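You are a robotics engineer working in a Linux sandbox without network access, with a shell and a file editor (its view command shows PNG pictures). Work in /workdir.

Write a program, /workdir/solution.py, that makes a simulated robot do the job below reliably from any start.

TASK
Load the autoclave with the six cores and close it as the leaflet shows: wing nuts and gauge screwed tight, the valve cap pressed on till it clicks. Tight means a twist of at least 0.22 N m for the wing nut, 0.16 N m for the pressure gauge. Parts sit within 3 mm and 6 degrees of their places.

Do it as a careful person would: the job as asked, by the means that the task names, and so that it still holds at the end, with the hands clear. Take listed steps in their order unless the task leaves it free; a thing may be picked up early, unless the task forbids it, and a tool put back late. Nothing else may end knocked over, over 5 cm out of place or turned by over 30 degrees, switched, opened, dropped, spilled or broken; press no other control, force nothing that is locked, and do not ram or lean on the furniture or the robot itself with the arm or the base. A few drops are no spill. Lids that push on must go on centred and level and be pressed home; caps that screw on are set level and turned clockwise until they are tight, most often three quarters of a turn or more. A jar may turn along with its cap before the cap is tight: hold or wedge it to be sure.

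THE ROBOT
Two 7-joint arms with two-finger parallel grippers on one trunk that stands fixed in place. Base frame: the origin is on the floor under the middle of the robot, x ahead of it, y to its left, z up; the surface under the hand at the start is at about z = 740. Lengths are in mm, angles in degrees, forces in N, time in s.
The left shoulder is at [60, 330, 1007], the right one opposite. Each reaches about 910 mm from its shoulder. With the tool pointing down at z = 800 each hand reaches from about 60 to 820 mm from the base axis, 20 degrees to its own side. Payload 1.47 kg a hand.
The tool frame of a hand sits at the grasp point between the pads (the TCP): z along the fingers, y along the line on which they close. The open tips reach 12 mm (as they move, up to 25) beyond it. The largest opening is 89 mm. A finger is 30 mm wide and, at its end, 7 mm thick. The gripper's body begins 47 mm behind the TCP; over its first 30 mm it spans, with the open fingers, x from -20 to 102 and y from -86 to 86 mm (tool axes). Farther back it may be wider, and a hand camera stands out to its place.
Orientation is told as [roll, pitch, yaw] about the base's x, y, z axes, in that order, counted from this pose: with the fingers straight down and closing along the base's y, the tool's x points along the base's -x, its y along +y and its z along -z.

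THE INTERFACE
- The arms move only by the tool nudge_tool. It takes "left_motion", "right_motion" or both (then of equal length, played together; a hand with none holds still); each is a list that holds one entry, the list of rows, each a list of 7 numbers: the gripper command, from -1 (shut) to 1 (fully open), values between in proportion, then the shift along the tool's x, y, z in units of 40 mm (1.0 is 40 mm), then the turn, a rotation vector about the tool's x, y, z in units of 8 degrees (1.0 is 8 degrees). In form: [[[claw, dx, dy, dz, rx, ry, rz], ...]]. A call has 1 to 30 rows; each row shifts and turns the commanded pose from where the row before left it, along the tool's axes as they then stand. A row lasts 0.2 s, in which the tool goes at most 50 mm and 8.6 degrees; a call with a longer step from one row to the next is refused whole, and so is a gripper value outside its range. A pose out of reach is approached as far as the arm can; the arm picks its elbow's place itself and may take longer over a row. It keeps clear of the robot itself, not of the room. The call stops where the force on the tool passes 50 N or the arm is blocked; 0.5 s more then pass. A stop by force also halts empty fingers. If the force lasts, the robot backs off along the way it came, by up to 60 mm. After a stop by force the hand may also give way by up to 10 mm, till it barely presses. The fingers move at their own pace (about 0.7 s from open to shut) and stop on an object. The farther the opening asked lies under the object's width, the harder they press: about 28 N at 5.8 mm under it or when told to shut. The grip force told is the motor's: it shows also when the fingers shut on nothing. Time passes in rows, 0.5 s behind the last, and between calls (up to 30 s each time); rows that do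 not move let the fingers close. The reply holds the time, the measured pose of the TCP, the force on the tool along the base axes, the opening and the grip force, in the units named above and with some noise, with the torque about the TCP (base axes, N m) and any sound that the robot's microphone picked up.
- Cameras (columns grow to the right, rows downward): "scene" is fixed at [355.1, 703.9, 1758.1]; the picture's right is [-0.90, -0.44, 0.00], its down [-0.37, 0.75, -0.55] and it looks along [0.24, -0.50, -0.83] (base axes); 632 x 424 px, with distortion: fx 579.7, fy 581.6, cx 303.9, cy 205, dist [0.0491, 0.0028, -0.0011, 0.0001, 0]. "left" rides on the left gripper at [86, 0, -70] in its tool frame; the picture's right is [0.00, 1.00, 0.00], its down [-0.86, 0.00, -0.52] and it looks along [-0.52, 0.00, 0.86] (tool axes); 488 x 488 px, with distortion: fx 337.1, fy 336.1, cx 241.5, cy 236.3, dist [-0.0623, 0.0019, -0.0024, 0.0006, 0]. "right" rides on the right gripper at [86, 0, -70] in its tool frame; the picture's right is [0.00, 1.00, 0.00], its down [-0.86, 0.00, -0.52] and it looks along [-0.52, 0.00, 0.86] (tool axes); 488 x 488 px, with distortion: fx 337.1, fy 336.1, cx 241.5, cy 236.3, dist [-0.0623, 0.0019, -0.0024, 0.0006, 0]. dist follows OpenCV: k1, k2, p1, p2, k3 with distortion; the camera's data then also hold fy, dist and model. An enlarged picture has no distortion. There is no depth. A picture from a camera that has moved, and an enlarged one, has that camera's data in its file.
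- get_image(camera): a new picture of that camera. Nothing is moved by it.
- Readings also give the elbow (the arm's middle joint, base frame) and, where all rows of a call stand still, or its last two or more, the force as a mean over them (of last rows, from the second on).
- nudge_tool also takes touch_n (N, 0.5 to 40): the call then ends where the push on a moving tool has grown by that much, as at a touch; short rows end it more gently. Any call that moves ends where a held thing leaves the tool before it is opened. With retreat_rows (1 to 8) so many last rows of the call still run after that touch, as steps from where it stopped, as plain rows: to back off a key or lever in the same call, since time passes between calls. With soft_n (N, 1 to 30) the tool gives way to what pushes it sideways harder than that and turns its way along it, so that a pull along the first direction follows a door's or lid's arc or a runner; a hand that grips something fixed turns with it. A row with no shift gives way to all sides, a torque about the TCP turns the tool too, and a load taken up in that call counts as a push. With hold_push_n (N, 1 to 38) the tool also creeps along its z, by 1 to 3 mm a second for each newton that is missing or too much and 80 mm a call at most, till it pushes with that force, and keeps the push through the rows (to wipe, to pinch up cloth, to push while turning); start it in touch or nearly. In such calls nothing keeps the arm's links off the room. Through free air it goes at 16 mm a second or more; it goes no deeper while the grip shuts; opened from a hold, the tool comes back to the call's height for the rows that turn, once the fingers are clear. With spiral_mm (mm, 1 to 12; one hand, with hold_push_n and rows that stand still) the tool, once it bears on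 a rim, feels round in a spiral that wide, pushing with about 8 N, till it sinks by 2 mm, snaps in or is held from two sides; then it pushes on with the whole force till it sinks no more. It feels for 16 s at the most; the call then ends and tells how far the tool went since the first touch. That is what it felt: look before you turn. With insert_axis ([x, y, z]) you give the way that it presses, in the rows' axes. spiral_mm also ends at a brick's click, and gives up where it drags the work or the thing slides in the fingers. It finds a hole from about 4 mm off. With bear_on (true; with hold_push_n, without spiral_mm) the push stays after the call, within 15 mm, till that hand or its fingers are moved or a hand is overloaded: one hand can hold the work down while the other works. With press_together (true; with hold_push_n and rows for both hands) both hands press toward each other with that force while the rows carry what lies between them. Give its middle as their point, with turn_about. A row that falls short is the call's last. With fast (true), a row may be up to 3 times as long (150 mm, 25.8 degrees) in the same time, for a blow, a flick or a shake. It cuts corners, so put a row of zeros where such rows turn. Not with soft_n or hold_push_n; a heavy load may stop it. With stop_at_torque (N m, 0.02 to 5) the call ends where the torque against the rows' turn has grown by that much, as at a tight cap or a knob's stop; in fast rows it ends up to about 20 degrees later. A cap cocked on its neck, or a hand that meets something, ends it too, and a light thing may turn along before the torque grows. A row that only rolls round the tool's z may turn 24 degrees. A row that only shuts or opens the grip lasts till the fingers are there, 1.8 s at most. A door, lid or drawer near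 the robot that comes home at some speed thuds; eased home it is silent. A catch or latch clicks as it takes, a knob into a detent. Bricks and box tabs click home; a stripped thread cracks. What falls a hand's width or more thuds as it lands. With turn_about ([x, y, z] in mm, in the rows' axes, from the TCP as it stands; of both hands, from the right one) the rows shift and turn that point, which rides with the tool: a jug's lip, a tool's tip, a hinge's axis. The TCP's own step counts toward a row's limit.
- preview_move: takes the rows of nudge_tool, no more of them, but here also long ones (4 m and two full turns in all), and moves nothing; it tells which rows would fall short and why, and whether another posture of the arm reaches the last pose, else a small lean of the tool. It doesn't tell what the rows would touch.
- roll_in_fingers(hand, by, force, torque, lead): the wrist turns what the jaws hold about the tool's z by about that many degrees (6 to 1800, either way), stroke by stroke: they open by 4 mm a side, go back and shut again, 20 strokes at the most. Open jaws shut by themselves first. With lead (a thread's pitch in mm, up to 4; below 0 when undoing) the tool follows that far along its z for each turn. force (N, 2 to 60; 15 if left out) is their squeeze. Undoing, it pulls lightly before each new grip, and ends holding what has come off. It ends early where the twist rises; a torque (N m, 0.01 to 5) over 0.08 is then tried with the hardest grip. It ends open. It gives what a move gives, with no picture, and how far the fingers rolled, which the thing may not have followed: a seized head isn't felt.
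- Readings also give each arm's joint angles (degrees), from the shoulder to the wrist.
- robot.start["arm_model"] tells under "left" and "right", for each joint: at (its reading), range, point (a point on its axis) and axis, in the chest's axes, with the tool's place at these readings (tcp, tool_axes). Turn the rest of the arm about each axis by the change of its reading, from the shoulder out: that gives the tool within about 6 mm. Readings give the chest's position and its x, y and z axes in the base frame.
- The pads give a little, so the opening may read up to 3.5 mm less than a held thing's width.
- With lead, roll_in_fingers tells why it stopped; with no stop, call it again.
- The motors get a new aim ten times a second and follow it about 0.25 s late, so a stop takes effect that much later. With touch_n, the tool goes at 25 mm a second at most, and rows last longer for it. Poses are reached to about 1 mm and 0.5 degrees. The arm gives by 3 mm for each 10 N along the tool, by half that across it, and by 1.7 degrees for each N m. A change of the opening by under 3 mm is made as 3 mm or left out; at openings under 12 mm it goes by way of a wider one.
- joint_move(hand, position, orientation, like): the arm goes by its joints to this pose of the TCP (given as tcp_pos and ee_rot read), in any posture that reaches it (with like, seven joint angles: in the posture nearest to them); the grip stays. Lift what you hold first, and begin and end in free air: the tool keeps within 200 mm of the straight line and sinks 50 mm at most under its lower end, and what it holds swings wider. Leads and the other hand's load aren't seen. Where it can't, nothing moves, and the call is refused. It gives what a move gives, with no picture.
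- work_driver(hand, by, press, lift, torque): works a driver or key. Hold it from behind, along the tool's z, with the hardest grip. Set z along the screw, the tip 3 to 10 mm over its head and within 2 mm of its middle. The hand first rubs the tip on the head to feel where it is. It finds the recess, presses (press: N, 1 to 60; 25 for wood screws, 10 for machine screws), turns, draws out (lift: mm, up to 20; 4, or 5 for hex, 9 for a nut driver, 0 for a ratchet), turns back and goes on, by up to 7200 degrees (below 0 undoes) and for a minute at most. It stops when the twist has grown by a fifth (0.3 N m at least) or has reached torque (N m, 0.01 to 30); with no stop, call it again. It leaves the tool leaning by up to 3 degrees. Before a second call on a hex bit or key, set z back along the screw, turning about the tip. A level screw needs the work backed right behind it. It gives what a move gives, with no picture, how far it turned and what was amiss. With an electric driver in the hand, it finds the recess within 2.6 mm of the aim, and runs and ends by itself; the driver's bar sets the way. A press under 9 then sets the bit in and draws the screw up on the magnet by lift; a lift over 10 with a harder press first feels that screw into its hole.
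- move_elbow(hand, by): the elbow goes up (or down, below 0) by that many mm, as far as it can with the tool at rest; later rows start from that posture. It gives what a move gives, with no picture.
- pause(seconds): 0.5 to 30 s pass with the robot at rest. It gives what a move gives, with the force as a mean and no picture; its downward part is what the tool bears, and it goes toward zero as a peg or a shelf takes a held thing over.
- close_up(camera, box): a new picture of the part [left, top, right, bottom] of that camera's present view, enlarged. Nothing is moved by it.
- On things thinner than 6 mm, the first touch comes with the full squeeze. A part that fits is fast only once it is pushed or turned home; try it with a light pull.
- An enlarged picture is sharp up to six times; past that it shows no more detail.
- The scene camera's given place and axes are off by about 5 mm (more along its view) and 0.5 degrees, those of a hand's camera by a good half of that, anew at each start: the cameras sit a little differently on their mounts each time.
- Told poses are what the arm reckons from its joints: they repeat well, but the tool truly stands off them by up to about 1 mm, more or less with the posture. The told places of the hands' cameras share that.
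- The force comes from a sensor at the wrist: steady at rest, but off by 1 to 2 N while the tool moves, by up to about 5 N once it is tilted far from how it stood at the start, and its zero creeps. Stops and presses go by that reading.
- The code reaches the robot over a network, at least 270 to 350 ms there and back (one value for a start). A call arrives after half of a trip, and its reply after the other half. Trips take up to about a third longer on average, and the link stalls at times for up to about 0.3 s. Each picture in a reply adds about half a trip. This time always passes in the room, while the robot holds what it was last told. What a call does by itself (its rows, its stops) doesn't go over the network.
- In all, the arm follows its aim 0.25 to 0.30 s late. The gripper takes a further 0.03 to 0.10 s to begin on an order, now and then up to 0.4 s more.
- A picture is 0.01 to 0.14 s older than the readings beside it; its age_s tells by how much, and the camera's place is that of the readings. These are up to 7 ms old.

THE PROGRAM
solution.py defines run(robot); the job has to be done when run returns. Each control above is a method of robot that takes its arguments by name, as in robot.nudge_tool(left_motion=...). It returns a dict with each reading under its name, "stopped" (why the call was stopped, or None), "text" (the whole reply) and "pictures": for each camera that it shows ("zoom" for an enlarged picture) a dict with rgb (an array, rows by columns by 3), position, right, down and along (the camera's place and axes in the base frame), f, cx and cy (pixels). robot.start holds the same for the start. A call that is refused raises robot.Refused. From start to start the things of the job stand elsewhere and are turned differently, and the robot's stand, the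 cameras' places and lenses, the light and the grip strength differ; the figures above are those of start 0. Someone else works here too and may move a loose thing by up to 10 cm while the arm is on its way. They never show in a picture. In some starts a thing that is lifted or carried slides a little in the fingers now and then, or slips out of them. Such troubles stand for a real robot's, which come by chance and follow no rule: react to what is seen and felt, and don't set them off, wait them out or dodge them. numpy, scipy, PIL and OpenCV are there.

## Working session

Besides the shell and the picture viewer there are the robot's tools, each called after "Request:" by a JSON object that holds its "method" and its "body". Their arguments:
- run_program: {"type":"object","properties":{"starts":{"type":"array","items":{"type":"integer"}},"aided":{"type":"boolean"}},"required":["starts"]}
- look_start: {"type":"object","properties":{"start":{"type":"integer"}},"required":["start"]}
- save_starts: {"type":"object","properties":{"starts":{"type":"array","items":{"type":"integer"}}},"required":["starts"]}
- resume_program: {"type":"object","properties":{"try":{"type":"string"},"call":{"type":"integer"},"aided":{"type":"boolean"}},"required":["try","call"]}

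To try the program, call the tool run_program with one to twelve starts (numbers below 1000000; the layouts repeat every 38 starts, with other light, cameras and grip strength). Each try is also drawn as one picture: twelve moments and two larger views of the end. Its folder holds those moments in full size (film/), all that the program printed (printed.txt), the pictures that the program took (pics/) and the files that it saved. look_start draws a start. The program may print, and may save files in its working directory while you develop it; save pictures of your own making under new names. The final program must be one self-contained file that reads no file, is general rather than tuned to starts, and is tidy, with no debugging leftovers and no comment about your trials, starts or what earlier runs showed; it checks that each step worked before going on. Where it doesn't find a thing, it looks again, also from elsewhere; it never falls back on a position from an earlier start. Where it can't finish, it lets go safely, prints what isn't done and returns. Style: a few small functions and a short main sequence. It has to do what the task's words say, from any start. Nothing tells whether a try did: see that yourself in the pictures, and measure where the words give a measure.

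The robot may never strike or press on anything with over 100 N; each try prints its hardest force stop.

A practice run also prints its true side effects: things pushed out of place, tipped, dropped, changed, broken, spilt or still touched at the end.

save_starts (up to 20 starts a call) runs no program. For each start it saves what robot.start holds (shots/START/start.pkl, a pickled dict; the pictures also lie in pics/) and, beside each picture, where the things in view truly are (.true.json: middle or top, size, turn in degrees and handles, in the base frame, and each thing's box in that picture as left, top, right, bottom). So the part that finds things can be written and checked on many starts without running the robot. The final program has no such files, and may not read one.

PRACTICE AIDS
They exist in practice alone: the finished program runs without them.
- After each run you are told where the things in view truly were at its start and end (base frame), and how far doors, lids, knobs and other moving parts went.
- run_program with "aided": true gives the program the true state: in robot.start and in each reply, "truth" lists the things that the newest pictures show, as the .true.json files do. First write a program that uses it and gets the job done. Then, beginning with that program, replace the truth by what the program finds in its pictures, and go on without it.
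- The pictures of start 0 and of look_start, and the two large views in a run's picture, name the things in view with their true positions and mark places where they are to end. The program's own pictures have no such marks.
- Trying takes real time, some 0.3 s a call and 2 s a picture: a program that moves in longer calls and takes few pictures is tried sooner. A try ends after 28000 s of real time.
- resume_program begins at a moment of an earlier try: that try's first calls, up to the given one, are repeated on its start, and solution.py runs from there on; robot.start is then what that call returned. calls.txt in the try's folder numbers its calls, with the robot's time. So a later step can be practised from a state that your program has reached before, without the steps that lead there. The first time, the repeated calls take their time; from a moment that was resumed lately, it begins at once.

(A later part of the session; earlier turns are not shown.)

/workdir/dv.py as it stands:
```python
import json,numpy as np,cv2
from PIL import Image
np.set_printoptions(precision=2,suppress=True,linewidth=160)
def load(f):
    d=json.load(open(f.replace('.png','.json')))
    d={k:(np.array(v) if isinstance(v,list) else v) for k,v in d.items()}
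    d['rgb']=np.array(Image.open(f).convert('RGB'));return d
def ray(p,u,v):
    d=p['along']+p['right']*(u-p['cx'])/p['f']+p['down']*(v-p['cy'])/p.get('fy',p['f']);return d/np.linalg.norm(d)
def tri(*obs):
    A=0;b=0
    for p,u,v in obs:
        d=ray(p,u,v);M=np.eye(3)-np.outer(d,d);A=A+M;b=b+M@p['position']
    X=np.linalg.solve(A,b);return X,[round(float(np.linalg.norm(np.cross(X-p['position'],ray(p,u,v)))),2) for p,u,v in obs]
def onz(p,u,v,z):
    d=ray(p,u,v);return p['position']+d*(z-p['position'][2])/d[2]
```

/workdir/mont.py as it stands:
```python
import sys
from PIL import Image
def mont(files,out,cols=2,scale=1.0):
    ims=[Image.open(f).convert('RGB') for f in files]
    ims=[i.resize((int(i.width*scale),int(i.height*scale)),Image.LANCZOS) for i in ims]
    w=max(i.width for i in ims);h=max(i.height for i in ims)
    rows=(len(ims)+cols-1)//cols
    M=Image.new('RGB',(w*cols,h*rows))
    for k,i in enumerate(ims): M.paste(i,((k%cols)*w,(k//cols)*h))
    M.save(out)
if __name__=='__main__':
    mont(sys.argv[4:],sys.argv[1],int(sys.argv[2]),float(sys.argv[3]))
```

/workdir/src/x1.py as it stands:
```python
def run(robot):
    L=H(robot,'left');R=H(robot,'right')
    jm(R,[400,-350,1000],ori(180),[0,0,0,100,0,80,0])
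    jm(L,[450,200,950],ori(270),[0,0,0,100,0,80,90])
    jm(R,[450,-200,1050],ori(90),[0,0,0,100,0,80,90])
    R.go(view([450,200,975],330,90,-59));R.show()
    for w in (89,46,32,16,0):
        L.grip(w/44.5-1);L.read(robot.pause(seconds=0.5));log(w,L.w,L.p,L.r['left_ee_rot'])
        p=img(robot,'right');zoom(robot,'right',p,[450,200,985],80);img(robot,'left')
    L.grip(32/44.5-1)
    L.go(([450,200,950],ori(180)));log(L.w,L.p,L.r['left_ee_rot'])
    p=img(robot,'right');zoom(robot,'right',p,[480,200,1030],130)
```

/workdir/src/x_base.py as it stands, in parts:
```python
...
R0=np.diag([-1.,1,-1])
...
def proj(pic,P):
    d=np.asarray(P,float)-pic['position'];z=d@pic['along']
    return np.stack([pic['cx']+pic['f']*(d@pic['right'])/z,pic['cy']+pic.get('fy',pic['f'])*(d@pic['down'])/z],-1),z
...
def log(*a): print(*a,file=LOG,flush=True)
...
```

Request:
{"method": "run_program", "body": {"starts": [0], "aided": true}}

```text
start 0: the program ran to its end; ended at 40 s after 33 calls; force stops 0; side effects: none; picture: runs/009_start0/film.png
truly, at the start (base frame, mm): lower carrier middle [702.0, 234.0, 779.0], turned 91.0 degrees; core shelf middle [563.0, 230.0, 754.0], turned -80.0 degrees; concrete core middle [428.0, 194.0, 752.0], turned -5.0 degrees; concrete core middle [394.0, 127.0, 752.0], turned 60.0 degrees; concrete core middle [764.0, 63.0, 752.0], turned -125.0 degrees; concrete core middle [496.0, 324.0, 752.0], turned 135.0 degrees; concrete core middle [356.0, 270.0, 752.0], turned 90.0 degrees; concrete core middle [487.0, 398.0, 752.0], turned -171.0 degrees; red seal middle [672.0, 415.0, 744.0], turned -92.0 degrees; autoclave lid middle [734.0, -139.0, 760.0], turned 88.0 degrees; thick washer middle [435.0, -113.0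, 757.0], turned -98.0 degrees; thick washer middle [428.0, -163.0, 757.0], turned -98.0 degrees; thick washer middle [421.0, -212.0, 757.0], turned -98.0 degrees; thick washer middle [413.0, -262.0, 757.0], turned -98.0 degrees; wing nut middle [382.0, 57.0, 748.0], turned 174.0 degrees; wing nut middle [426.0, -48.0, 748.0], turned 67.0 degrees
truly, at the end (base frame, mm): lower carrier middle [702.0, 234.0, 779.0], turned 91.0 degrees; core shelf middle [563.0, 230.0, 754.0], turned -80.0 degrees; concrete core middle [428.0, 194.0, 752.0], turned -5.0 degrees; concrete core middle [394.0, 127.0, 752.0], turned 60.0 degrees; concrete core middle [764.0, 63.0, 752.0], turned -125.0 degrees; concrete core middle [496.0, 324.0, 752.0], turned 135.0 degrees; concrete core middle [356.0, 270.0, 752.0], turned 90.0 degrees; concrete core middle [487.0, 398.0, 752.0], turned -171.0 degrees; red seal middle [672.0, 415.0, 744.0], turned -92.0 degrees; autoclave lid middle [734.0, -139.0, 760.0], turned 88.0 degrees; wing nut middle [382.0, 57.0, 748.0], turned 174.0 degrees; pressure gauge middle [608.0, -102.0, 751.0], turned -11.0 degrees; valve cap middle [695.0, 85.0, 753.0], turned -18.0 degrees; parts board middle [452.0, -192.0, 749.0], turned -98.0 degrees; wooden holder middle [598.0, -305.0, 749.0], turned -90.0 degrees
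 p [ 450.8  -25.4 1013.1] rot [0.2, -59.0, 89.4] w 88.8 ff 0.0 F [-0.1 -0.7 -0.5] T [ 0.17  0.02 -0.01] q [16.7, -7.2, 2.2, 132.7, 72.7, 58.2, 64.9] t 15.0 None
```

```bash
cd /workdir; d=$(ls -d runs/* | tail -1); ls $d/pics/*zoom.png | xargs -n1 basename | tr '\n' ' '; python3 mont.py v/b.png 3 1 $(ls $d/pics/*zoom.png);  cut -c1-120 $d/log.txt
```

```text
010_zoom.png 016_zoom.png 022_zoom.png 027_zoom.png 033_zoom.png 039_zoom.png 89 88.8 [450.1 200.  950.4] [-0.1, 0.0, -90.2]
46 46.0 [450.1 200.  950.4] [-0.1, 0.0, -90.2]
32 31.9 [450.1 200.  950.4] [-0.1, 0.0, -90.2]
16 16.0 [450.1 200.  950.4] [-0.1, 0.0, -90.2]
0 0.0 [450.1 200.  950.4] [-0.1, 0.0, -90.2]
31.9 [449.7 200.2 950.4] [-0.1, -0.1, -179.9]
```

View /workdir/v/b.png

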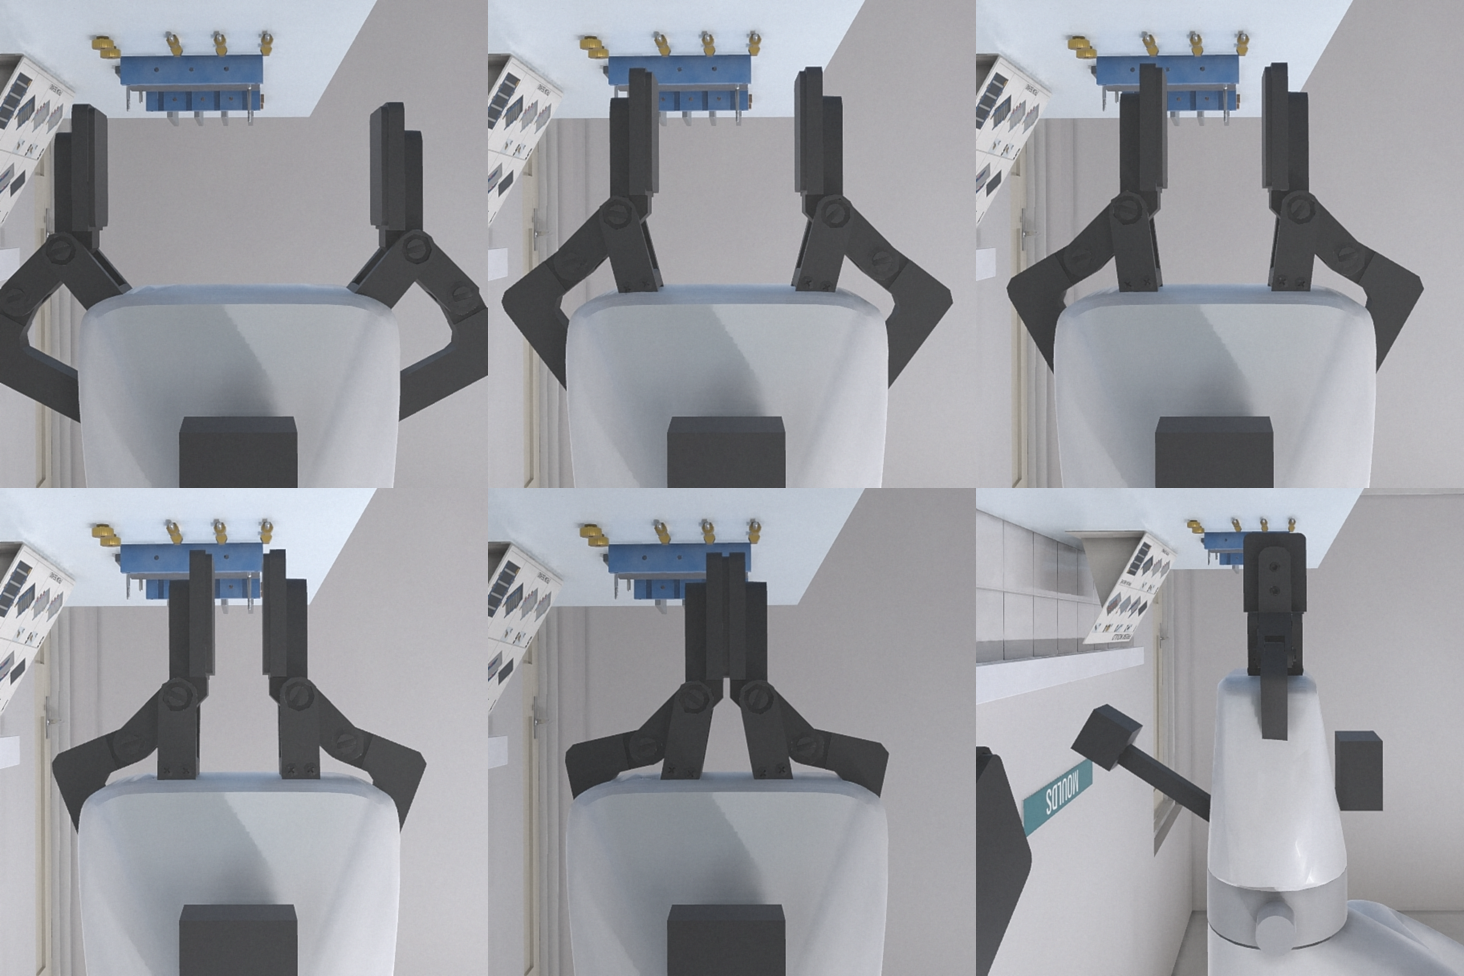

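```bash
cd /workdir
cat > vis.py <<'EOF'
import numpy as np,cv2
from scipy.spatial.transform import Rotation as Rot
from scipy.optimize import least_squares
from dv import load
class View:
    def __init__(s,pic):
        s.rgb=pic['rgb'];s.c0=np.array(pic['position'],float)
        u,_,v=np.linalg.svd(np.column_stack([pic['right'],pic['down'],pic['along']]));s.R0=u@v
        s.f=np.array([pic['f'],pic.get('fy',pic['f'])]);s.pp=np.array([pic['cx'],pic['cy']]);s.dist=pic.get('dist')
        s.mount(np.zeros(6));s.im=cv2.GaussianBlur(s.rgb.astype(np.float32),(0,0),0.7)
    def mount(s,m):
        s.c=s.c0+s.R0@m[:3];s.R=s.R0@Rot.from_rotvec(m[3:6],degrees=True).as_matrix();return s
    def project(s,P):
        d=(np.asarray(P,float)-s.c)@s.R;q=d[...,:2]/d[...,2:]
        if s.dist is not None:
            k1,k2,p1,p2,_=s.dist;x,y=q[...,0],q[...,1];r=x*x+y*y;k=1+k1*r+k2*r*r
            q=np.stack([x*k+2*p1*x*y+p2*(r+2*x*x),y*k+p1*(r+2*y*y)+2*p2*x*y],-1)
        return q*s.f+s.pp
    def ray(s,u,v):
        d=s.R@np.array([*((np.array([u,v])-s.pp)/s.f),1]);return d/np.linalg.norm(d)
def circle(c,r,n=90,a0=0,a1=360):
    a=np.radians(np.linspace(a0,a1,n,endpoint=False));return np.c_[c[0]+r*np.cos(a),c[1]+r*np.sin(a),np.full(n,c[2])]
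def draw(v,curves,k=2):
    im=cv2.resize(v.rgb,None,fx=k,fy=k,interpolation=cv2.INTER_CUBIC)
    for P in curves:
        for u in v.project(P):
            if np.abs(u).max()<5000: cv2.circle(im,tuple(np.round(((u+.5)*k-.5)*16).astype(int).tolist()),10,(0,255,0),-1,cv2.LINE_AA,4)
    return im
def save(ims,out,cols=2):
    h=max(i.shape[0] for i in ims);w=max(i.shape[1] for i in ims);rows=-(-len(ims)//cols)
    M=np.zeros((rows*h,cols*w,3),np.uint8)
    for k,i in enumerate(ims): M[k//cols*h:k//cols*h+i.shape[0],k%cols*w:k%cols*w+i.shape[1]]=i
    cv2.imwrite(out,M[...,::-1])
def edges(v,P,Q,r):
    u=v.project(P);t=v.project(Q)-u;n=np.c_[-t[:,1],t[:,0]]/np.linalg.norm(t,axis=1)[:,None]
    o=np.arange(-r-1,r+1.01,.5);g=(u[:,None]+o[None,:,None]*n[:,None]).astype(np.float32)
    pr=cv2.remap(v.im,g[...,0],g[...,1],cv2.INTER_LINEAR,borderMode=cv2.BORDER_REPLICATE)
    m=np.linalg.norm(pr[:,2:]-pr[:,:-2],axis=2);i=1+m[:,1:-1].argmax(1);k=np.arange(len(u))
    a,b,c=m[k,i-1],m[k,i],m[k,i+1];ok=(b>a)&(b>=c)&(b>4)&(u>3).all(1)&(u[:,0]<v.rgb.shape[1]-4)&(u[:,1]<v.rgb.shape[0]-4)
    off=o[i+1]+.25*(a-c)/np.minimum(a-2*b+c,-1e-6)
    return u+off[:,None]*n,n,ok
def fit(views,model,x,ranges=(8,5,3,2),prior=None,mount=lambda x,i:np.zeros(6)):
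    x=np.array(x,float)
    for r in ranges:
        E=[edges(v.mount(mount(x,i)),*model(x,v),r) for i,v in enumerate(views)]
        def res(x):
            o=[(((v.mount(mount(x,i)).project(model(x,v)[0])-e[0])*e[1]).sum(1))[e[2]] for i,(v,e) in enumerate(zip(views,E))]
            return np.concatenate(o+([prior(x)] if prior else []))
        s=least_squares(res,x,loss='cauchy',f_scale=max(.3,r/6),max_nfev=15);x=s.x
    for i,v in enumerate(views): v.mount(mount(x,i))
    return x,np.median(np.abs(s.fun))
def ring(c,r,n=90,a0=0,a1=360): return circle(c,r,n,a0,a1),circle(c,r,n,a0+.5,a1+.5)
def line(a,b,n=20):
    a=np.array(a,float);b=np.array(b,float);t=np.linspace(0,1,n)[:,None];return a+(b-a)*t,a+(b-a)*(t+.01)
def sides(v,c,r,z0,z1,n=10):
    d=v.c[:2]-np.array(c[:2]);a=np.arctan2(d[1],d[0]);b=np.arccos(min(1,r/np.linalg.norm(d)))
    return cat(*[line([c[0]+r*np.cos(t),c[1]+r*np.sin(t),z0],[c[0]+r*np.cos(t),c[1]+r*np.sin(t),z1],n) for t in(a-b,a+b)])
def cat(*L): return np.vstack([l[0] for l in L]),np.vstack([l[1] for l in L])
EOF
cat > m1.py <<'EOF'
from vis import *
np.set_printoptions(precision=2,suppress=True,linewidth=160)
V=[View(load(f)) for f in ['runs/006_start0/pics/%03d_zoom.png'%i for i in (6,10,13)]+['runs/007_start0/pics/006_zoom.png']]
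def model(x,v):
    cx,cy,yaw,rf,zf,rs,rst,ri,zi=x[:9]
    L=[ring([cx,cy,zf],rf,200),ring([cx,cy,zi],ri,120)]
    for k in range(4):
        a=np.radians(yaw+45+90*k);L.append(sides(v,[cx+rs*np.cos(a),cy+rs*np.sin(a)],rst,zf+3,zf+28,12))
    return cat(*L)
x0=[547,58,0,77,840,65.5,3.8,47.5,843]+[0]*6
x,e=fit(V,model,x0,(12,8,6,4,3,2,2),prior=lambda x:x[9:]/np.array([3,3,3,.3,.3,.3])*.3,mount=lambda x,i:x[9:])
print(x,e)
save([draw(v,[model(x,v)[0]],2) for v in V],'v/a.png',2)
EOF
python3 m1.py
```

```text
[546.35  58.61   0.17  78.89 839.47  66.97   3.81  48.78 842.63   0.12   0.47  -6.07   0.2    0.07   0.02] 0.3000400253058784
```

View /workdir/v/a.png

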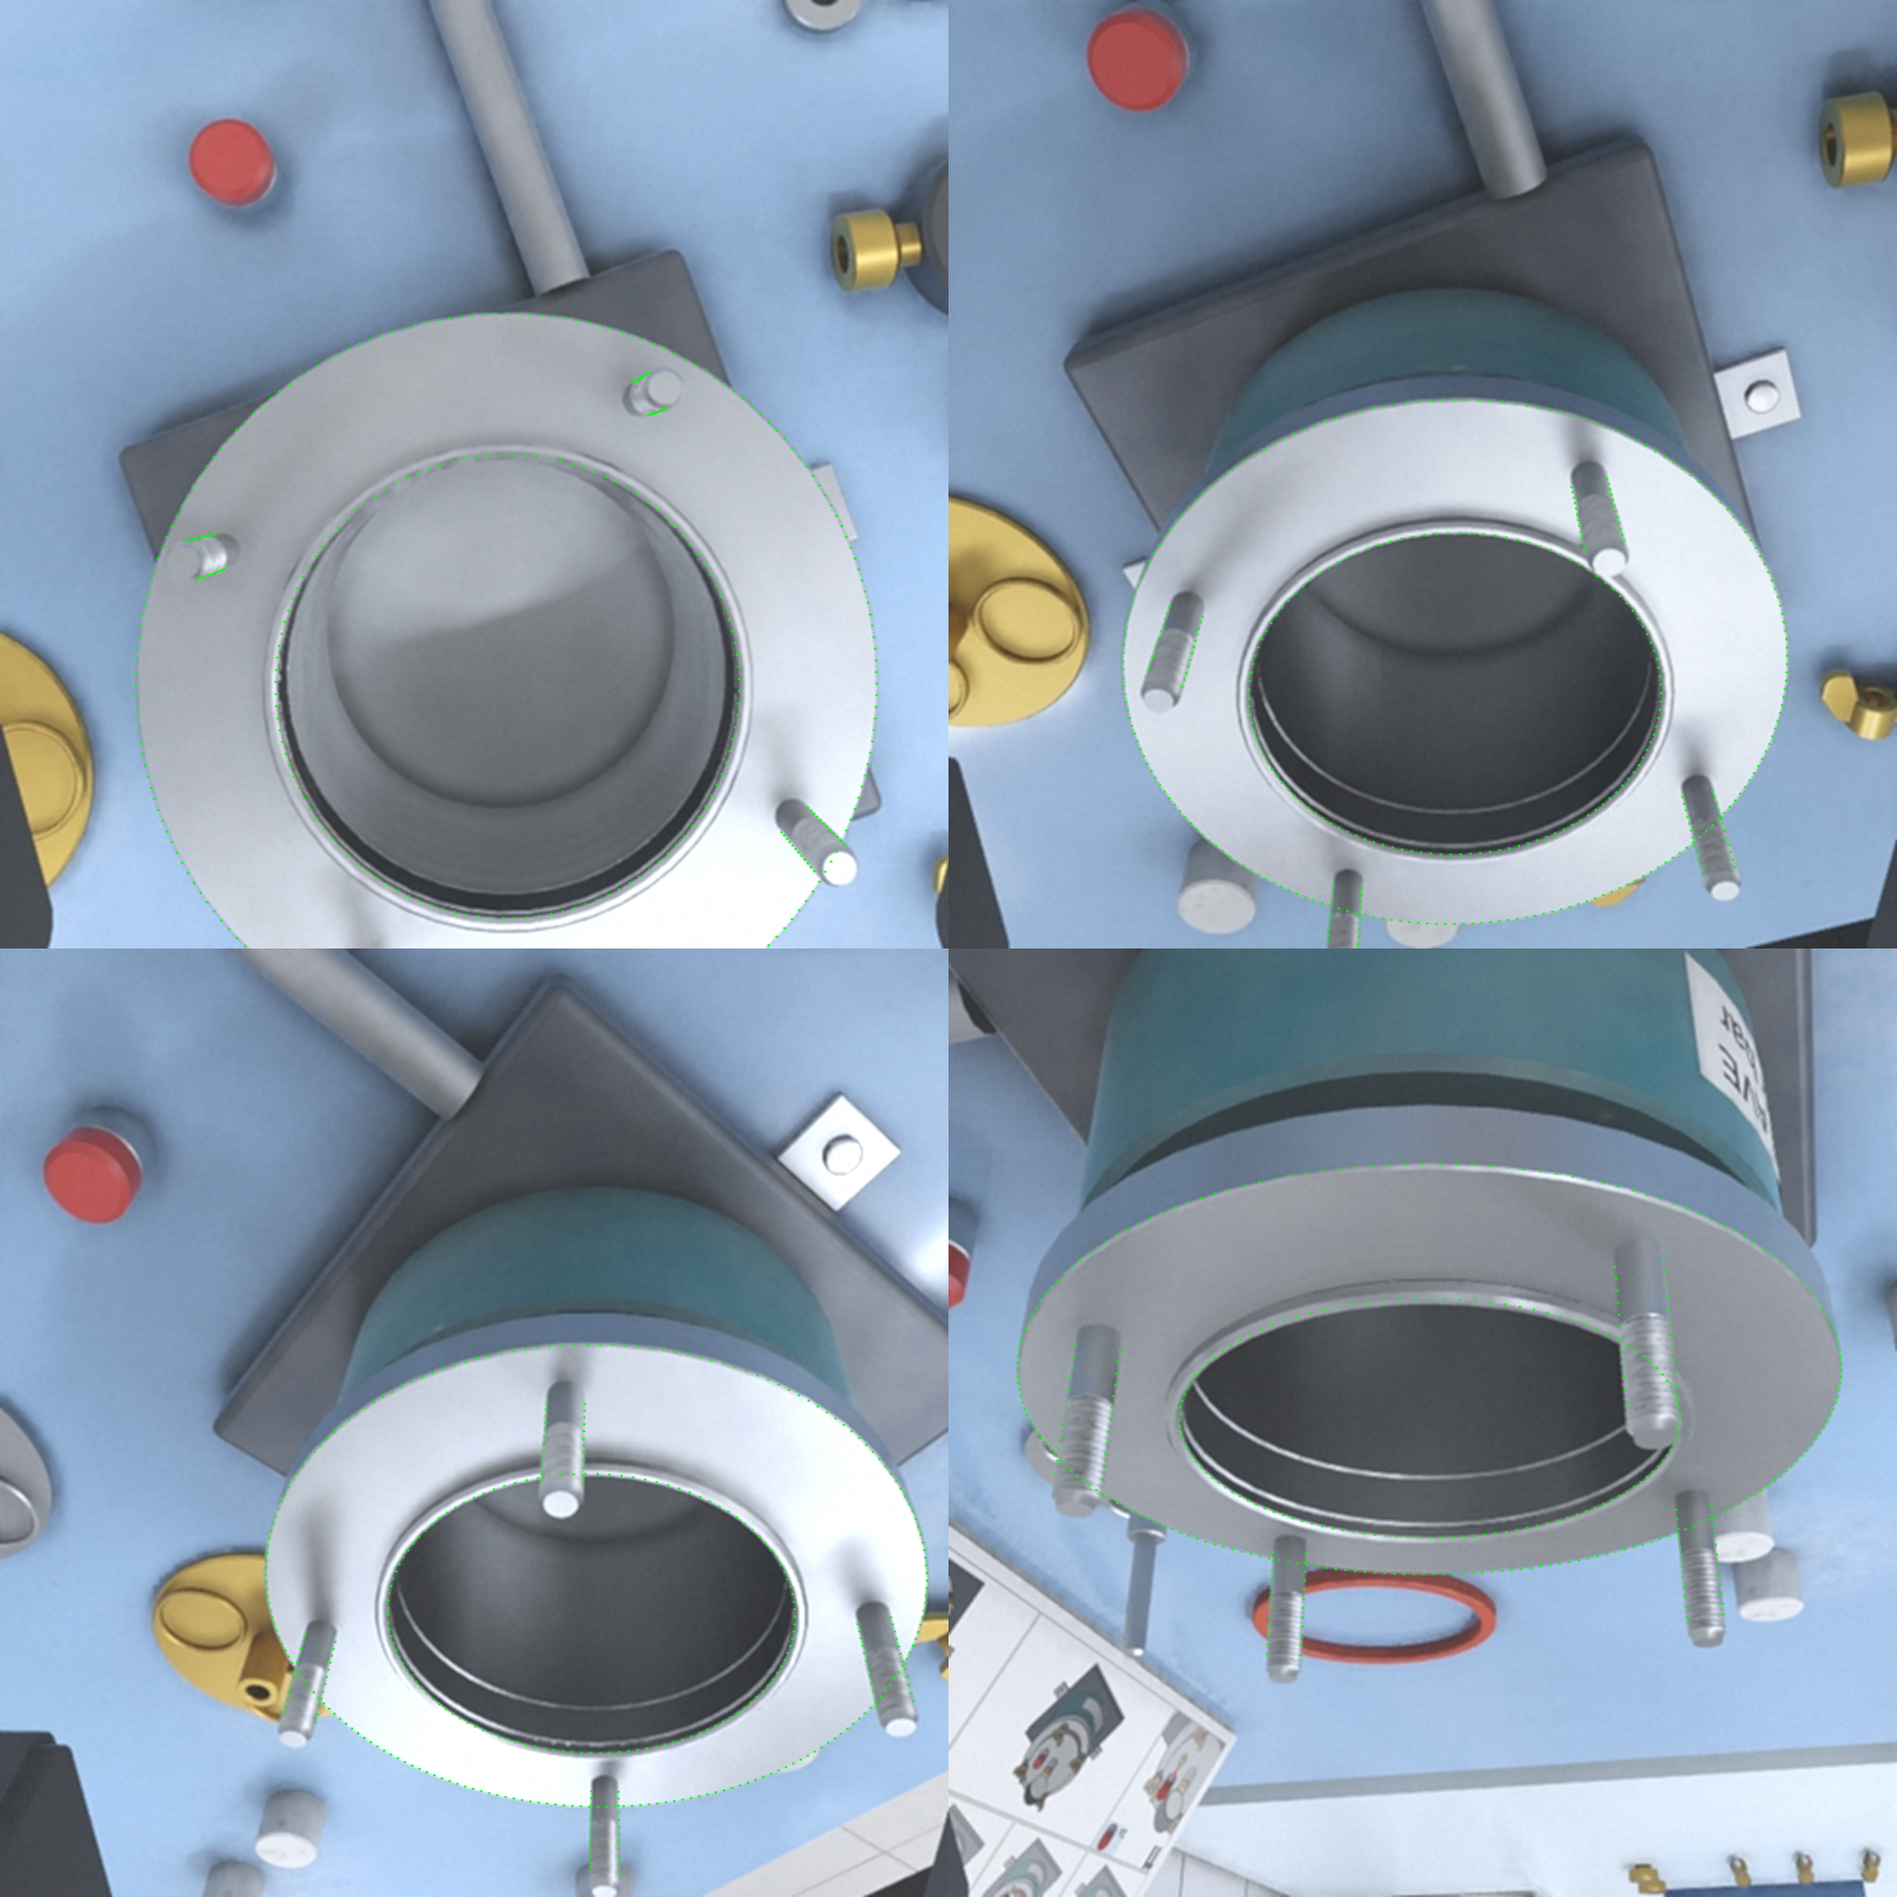

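```bash
cd /workdir; cat > m1.py <<'EOF'
from vis import *
import glob
np.set_printoptions(precision=2,suppress=True,linewidth=160)
V=[View(load(f)) for f in ['runs/006_start0/pics/%03d_zoom.png'%i for i in (6,10,13)]+['runs/007_start0/pics/006_zoom.png']+['runs/006_start0/pics/%03d_left.png'%i for i in (0,5,9,12,23)]+sorted(glob.glob('runs/007_start0/pics/*left.png'))[1:]]
def model(x,v):
    cx,cy,yaw,rf,zf,rs,rst,ri,zi=x[:9]
    L=[ring([cx,cy,zf],rf,200),ring([cx,cy,zi],ri,120)]
    for k in range(4):
        a=np.radians(yaw+45+90*k);L.append(sides(v,[cx+rs*np.cos(a),cy+rs*np.sin(a)],rst,zf+3,zf+28,12))
    return cat(*L)
x0=[546.4,58.6,0,77.5,840,66,3.8,48,843]+[0]*6
x,e=fit(V,model,x0,(8,6,4,3,2,2),prior=lambda x:x[9:]/np.array([3,3,3,.3,.3,.3])*.3,mount=lambda x,i:x[9:])
print(x,e);mL=x[9:];c=x[:2]
def one(V,model,x0,m,rg=(8,5,3,2,2)):
    x,e=fit(V,model,x0,rg,mount=lambda x,i:m);return x,round(e,2)
print('floor',one(V[:1],lambda x,v:ring([*c,x[0]],48,90),[765],mL,(12,8,5,3)))
def tri(*obs):
    A=0;b=0
    for v,u,w in obs:
        d=v.ray(u,w);M=np.eye(3)-np.outer(d,d);A=A+M;b=b+M@v.c
    return np.linalg.solve(A,b)
a,b,cc,d=V[:4]
print(tri((a,341,201),(b,340,289),(cc,288,286)),tri((a,431,447),(b,399,457),(cc,464,400)))
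print('plate',tri((a,64,231),(b,62,188)),tri((a,349,130),(b,360,76),(cc,288,17)))
import pickle;pickle.dump(mL,open('v/mL.pkl','wb'))
# carrier
W=[View(load(f)).mount(mL) for f in ('runs/006_start0/pics/017_zoom.png','runs/007_start0/pics/015_zoom.png')]
def car(x,v):
    L=[ring([x[0],x[1],x[2]],x[3],120)]
    for k in range(3):
        a=np.radians(x[4]+120*k);L.append(ring([x[0]+x[5]*np.cos(a),x[1]+x[5]*np.sin(a),x[7]],x[6],60))
    L+=[sides(v,x,x[8],750,770),sides(v,x,x[9],780,812)]
    return cat(*L)
best=min((one(W,car,[702,234,743,46.5,y,28,16,746,7,4],mL) for y in (1,31,61,91)),key=lambda t:t[1]);print('carrier',best)
def hz(v,u,w,c):
    d=v.ray(u,w);t=((np.array(c[:2])-v.c[:2])@d[:2])/(d[:2]@d[:2]);return v.c+t*d
print('carrier shoulder',hz(W[0],252,230,best[0]),'top',hz(W[0],253,411,best[0]))
S=[View(load(f)).mount(mL) for f in ('runs/006_start0/pics/024_zoom.png','runs/007_start0/pics/019_zoom.png')]
def sh(x,v):
    L=[ring([x[0],x[1],x[2]],x[3],120)]
    for k in range(3):
        a=np.radians(x[4]+120*k);L.append(ring([x[0]+x[5]*np.cos(a),x[1]+x[5]*np.sin(a),x[7]],x[6],60))
    L+=[ring([x[0],x[1],x[10]],x[8],40),ring([x[0],x[1],x[10]],x[9],40)]
    return cat(*L)
b2=min((one(S,sh,[563,230,743,46.5,y,28,16,746,7.5,4.6,768],mL) for y in (10,40,70,100)),key=lambda t:t[1]);print('shelf',b2)
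save([draw(v,[car(best[0],v)[0]],1) for v in W]+[draw(v,[sh(b2[0],v)[0]],1) for v in S],'v/a.png',2)
EOF
python3 m1.py
```

```text
[546.85  58.99   0.04  77.88 839.5   66.11   3.7   48.15 842.99   0.96   0.11  -2.56   0.05  -0.19  -0.  ] 0.3765377584216474
floor (array([761.23]), np.float64(0.35))
[593.18  12.29 872.64] [499.84  11.86 872.59]
plate [629.82 140.28 757.37] [629.82 -24.88 750.29]
carrier (array([700.6 , 232.39, 744.63,  46.38,  91.64,  27.57,  15.28, 748.16,   6.9 ,   3.97]), np.float64(0.3))
carrier shoulder [700.57 232.39 772.53] top [700.42 232.39 818.6 ]
shelf (array([561.34, 229.26, 742.38,  46.59,  94.73,  28.77,  17.33, 746.1 ,   7.57,   4.26, 766.66]), np.float64(0.31))
```

View /workdir/v/a.png

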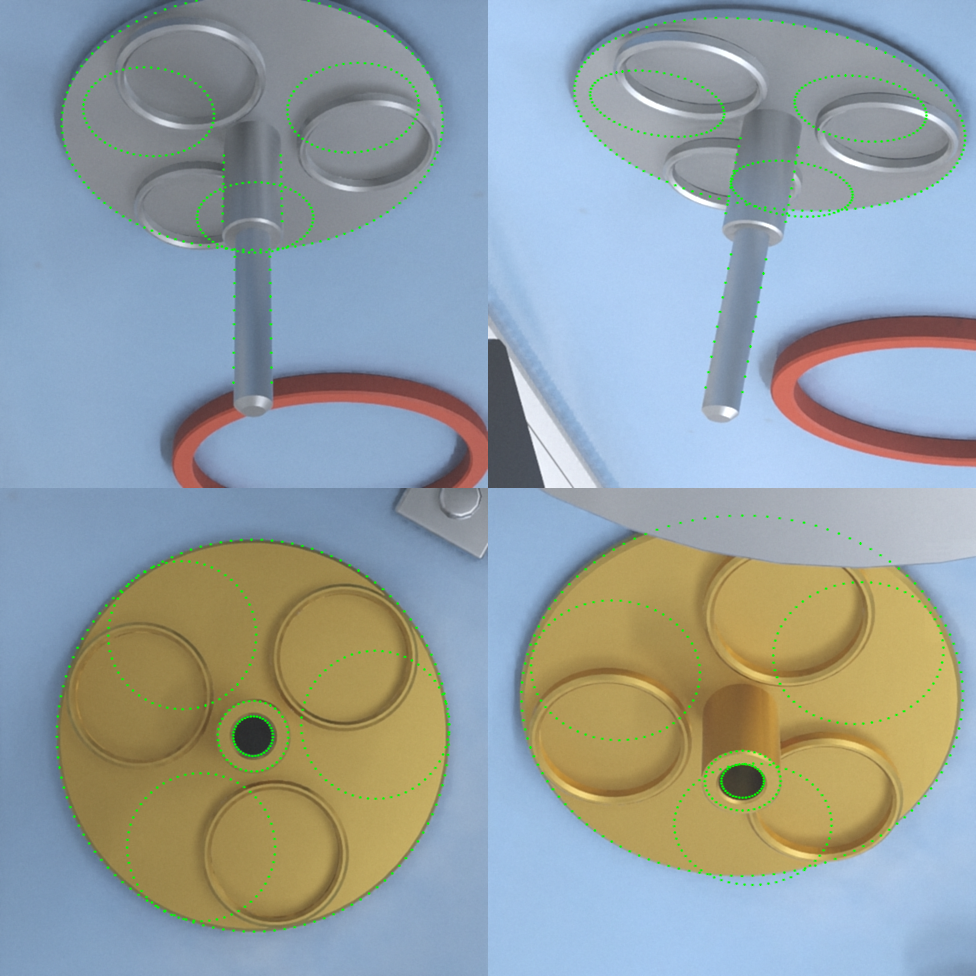

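```bash
cd /workdir
cat > m2.py <<'EOF'
from vis import *
import pickle
def ortho(v,z,x0=250,x1=950,y0=-600,y1=650,k=1.0):
    X,Y=np.meshgrid(np.arange(x0,x1,k),np.arange(y0,y1,k),indexing='ij')
    u=v.project(np.stack([X,Y,np.full_like(X,z)],-1)).astype(np.float32)
    return cv2.remap(v.rgb,u[...,0],u[...,1],cv2.INTER_LINEAR)
def ringscore(im,r):
    g=cv2.GaussianBlur(im.astype(np.float32),(0,0),1.5)
    gx=cv2.Sobel(g,-1,1,0)/8;gy=cv2.Sobel(g,-1,0,1)/8
    a=(gx*gx-gy*gy).sum(2);b=(2*gx*gy).sum(2);m=np.hypot(a,b)+4
    n=int(r+4);yy,xx=np.mgrid[-n:n+1,-n:n+1];t=np.arctan2(yy,xx);w=np.exp(-(np.hypot(xx,yy)-r)**2/2);w/=w.sum()
    return cv2.filter2D(a/m,-1,w*np.cos(2*t))+cv2.filter2D(b/m,-1,w*np.sin(2*t))
if __name__=='__main__':
  ims=[]
  for s in range(20):
    st=pickle.load(open(f'shots/{s}/start.pkl','rb'));out=[]
    for c in ('left','right','scene'):
        v=View(st['pictures'][c]);o=ortho(v,841)
        sc=ringscore(o,78)+ringscore(o,49);i,j=np.unravel_index(sc.argmax(),sc.shape);out.append((int(250+i),int(j-600),round(float(sc.max()),2)))
    b=max(out,key=lambda t:t[2]);print(s,out,'dL',round(np.hypot(b[0]-60,b[1]-330)),'dR',round(np.hypot(b[0]-60,b[1]+330)))
    ims.append(cv2.resize(st['pictures']['right']['rgb'],(244,244),interpolation=cv2.INTER_AREA))
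  save(ims,'v/a.png',5)
EOF
python3 m2.py
```

```text
0 [(544, 62, 1.46), (547, 60, 1.41), (543, 60, 1.45)] dL 553 dR 623
1 [(641, 175, 0.99), (643, -43, 0.61), (638, -46, 1.41)] dL 690 dR 644
2 [(496, 9, 1.52), (496, 6, 1.45), (506, 12, 1.25)] dL 541 dR 552
3 [(594, 9, 1.27), (599, 9, 1.33), (593, -13, 1.41)] dL 634 dR 620
4 [(594, 18, 1.01), (596, 8, 1.26), (593, 7, 1.39)] dL 623 dR 631
5 [(493, -89, 1.37), (496, -96, 1.47), (499, -93, 1.43)] dL 610 dR 495
6 [(594, -43, 1.13), (600, -36, 1.42), (650, 353, 0.97)] dL 652 dR 615
7 [(548, -40, 1.25), (543, -46, 1.41), (539, -37, 1.61)] dL 603 dR 562
8 [(492, -43, 0.99), (496, -45, 1.45), (496, -55, 1.16)] dL 575 dR 521
9 [(493, 6, 1.43), (497, 7, 1.6), (496, 23, 1.44)] dL 543 dR 552
10 [(544, -43, 1.18), (551, -40, 1.33), (550, -41, 1.46)] dL 615 dR 569
11 [(645, -40, 1.38), (649, -39, 0.96), (658, -41, 1.46)] dL 704 dR 664
12 [(545, 8, 1.55), (546, 8, 0.96), (534, 13, 1.13)] dL 582 dR 591
13 [(600, -40, 1.23), (591, -38, 1.1), (588, -34, 1.29)] dL 641 dR 605
14 [(585, 206, 1.09), (596, -90, 1.16), (600, -104, 1.36)] dL 693 dR 585
15 [(685, 349, 1.09), (642, 57, 0.91), (639, 64, 1.3)] dL 637 dR 700
16 [(646, 57, 1.38), (652, 62, 1.05), (653, 54, 1.22)] dL 646 dR 702
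17 [(544, 9, 1.43), (550, 5, 1.25), (543, 13, 1.24)] dL 581 dR 591
18 [(642, 418, 0.98), (643, 105, 1.33), (649, 109, 1.42)] dL 629 dR 735
19 [(647, -41, 1.05), (642, -43, 1.1), (656, -40, 1.41)] dL 702 dR 663
```

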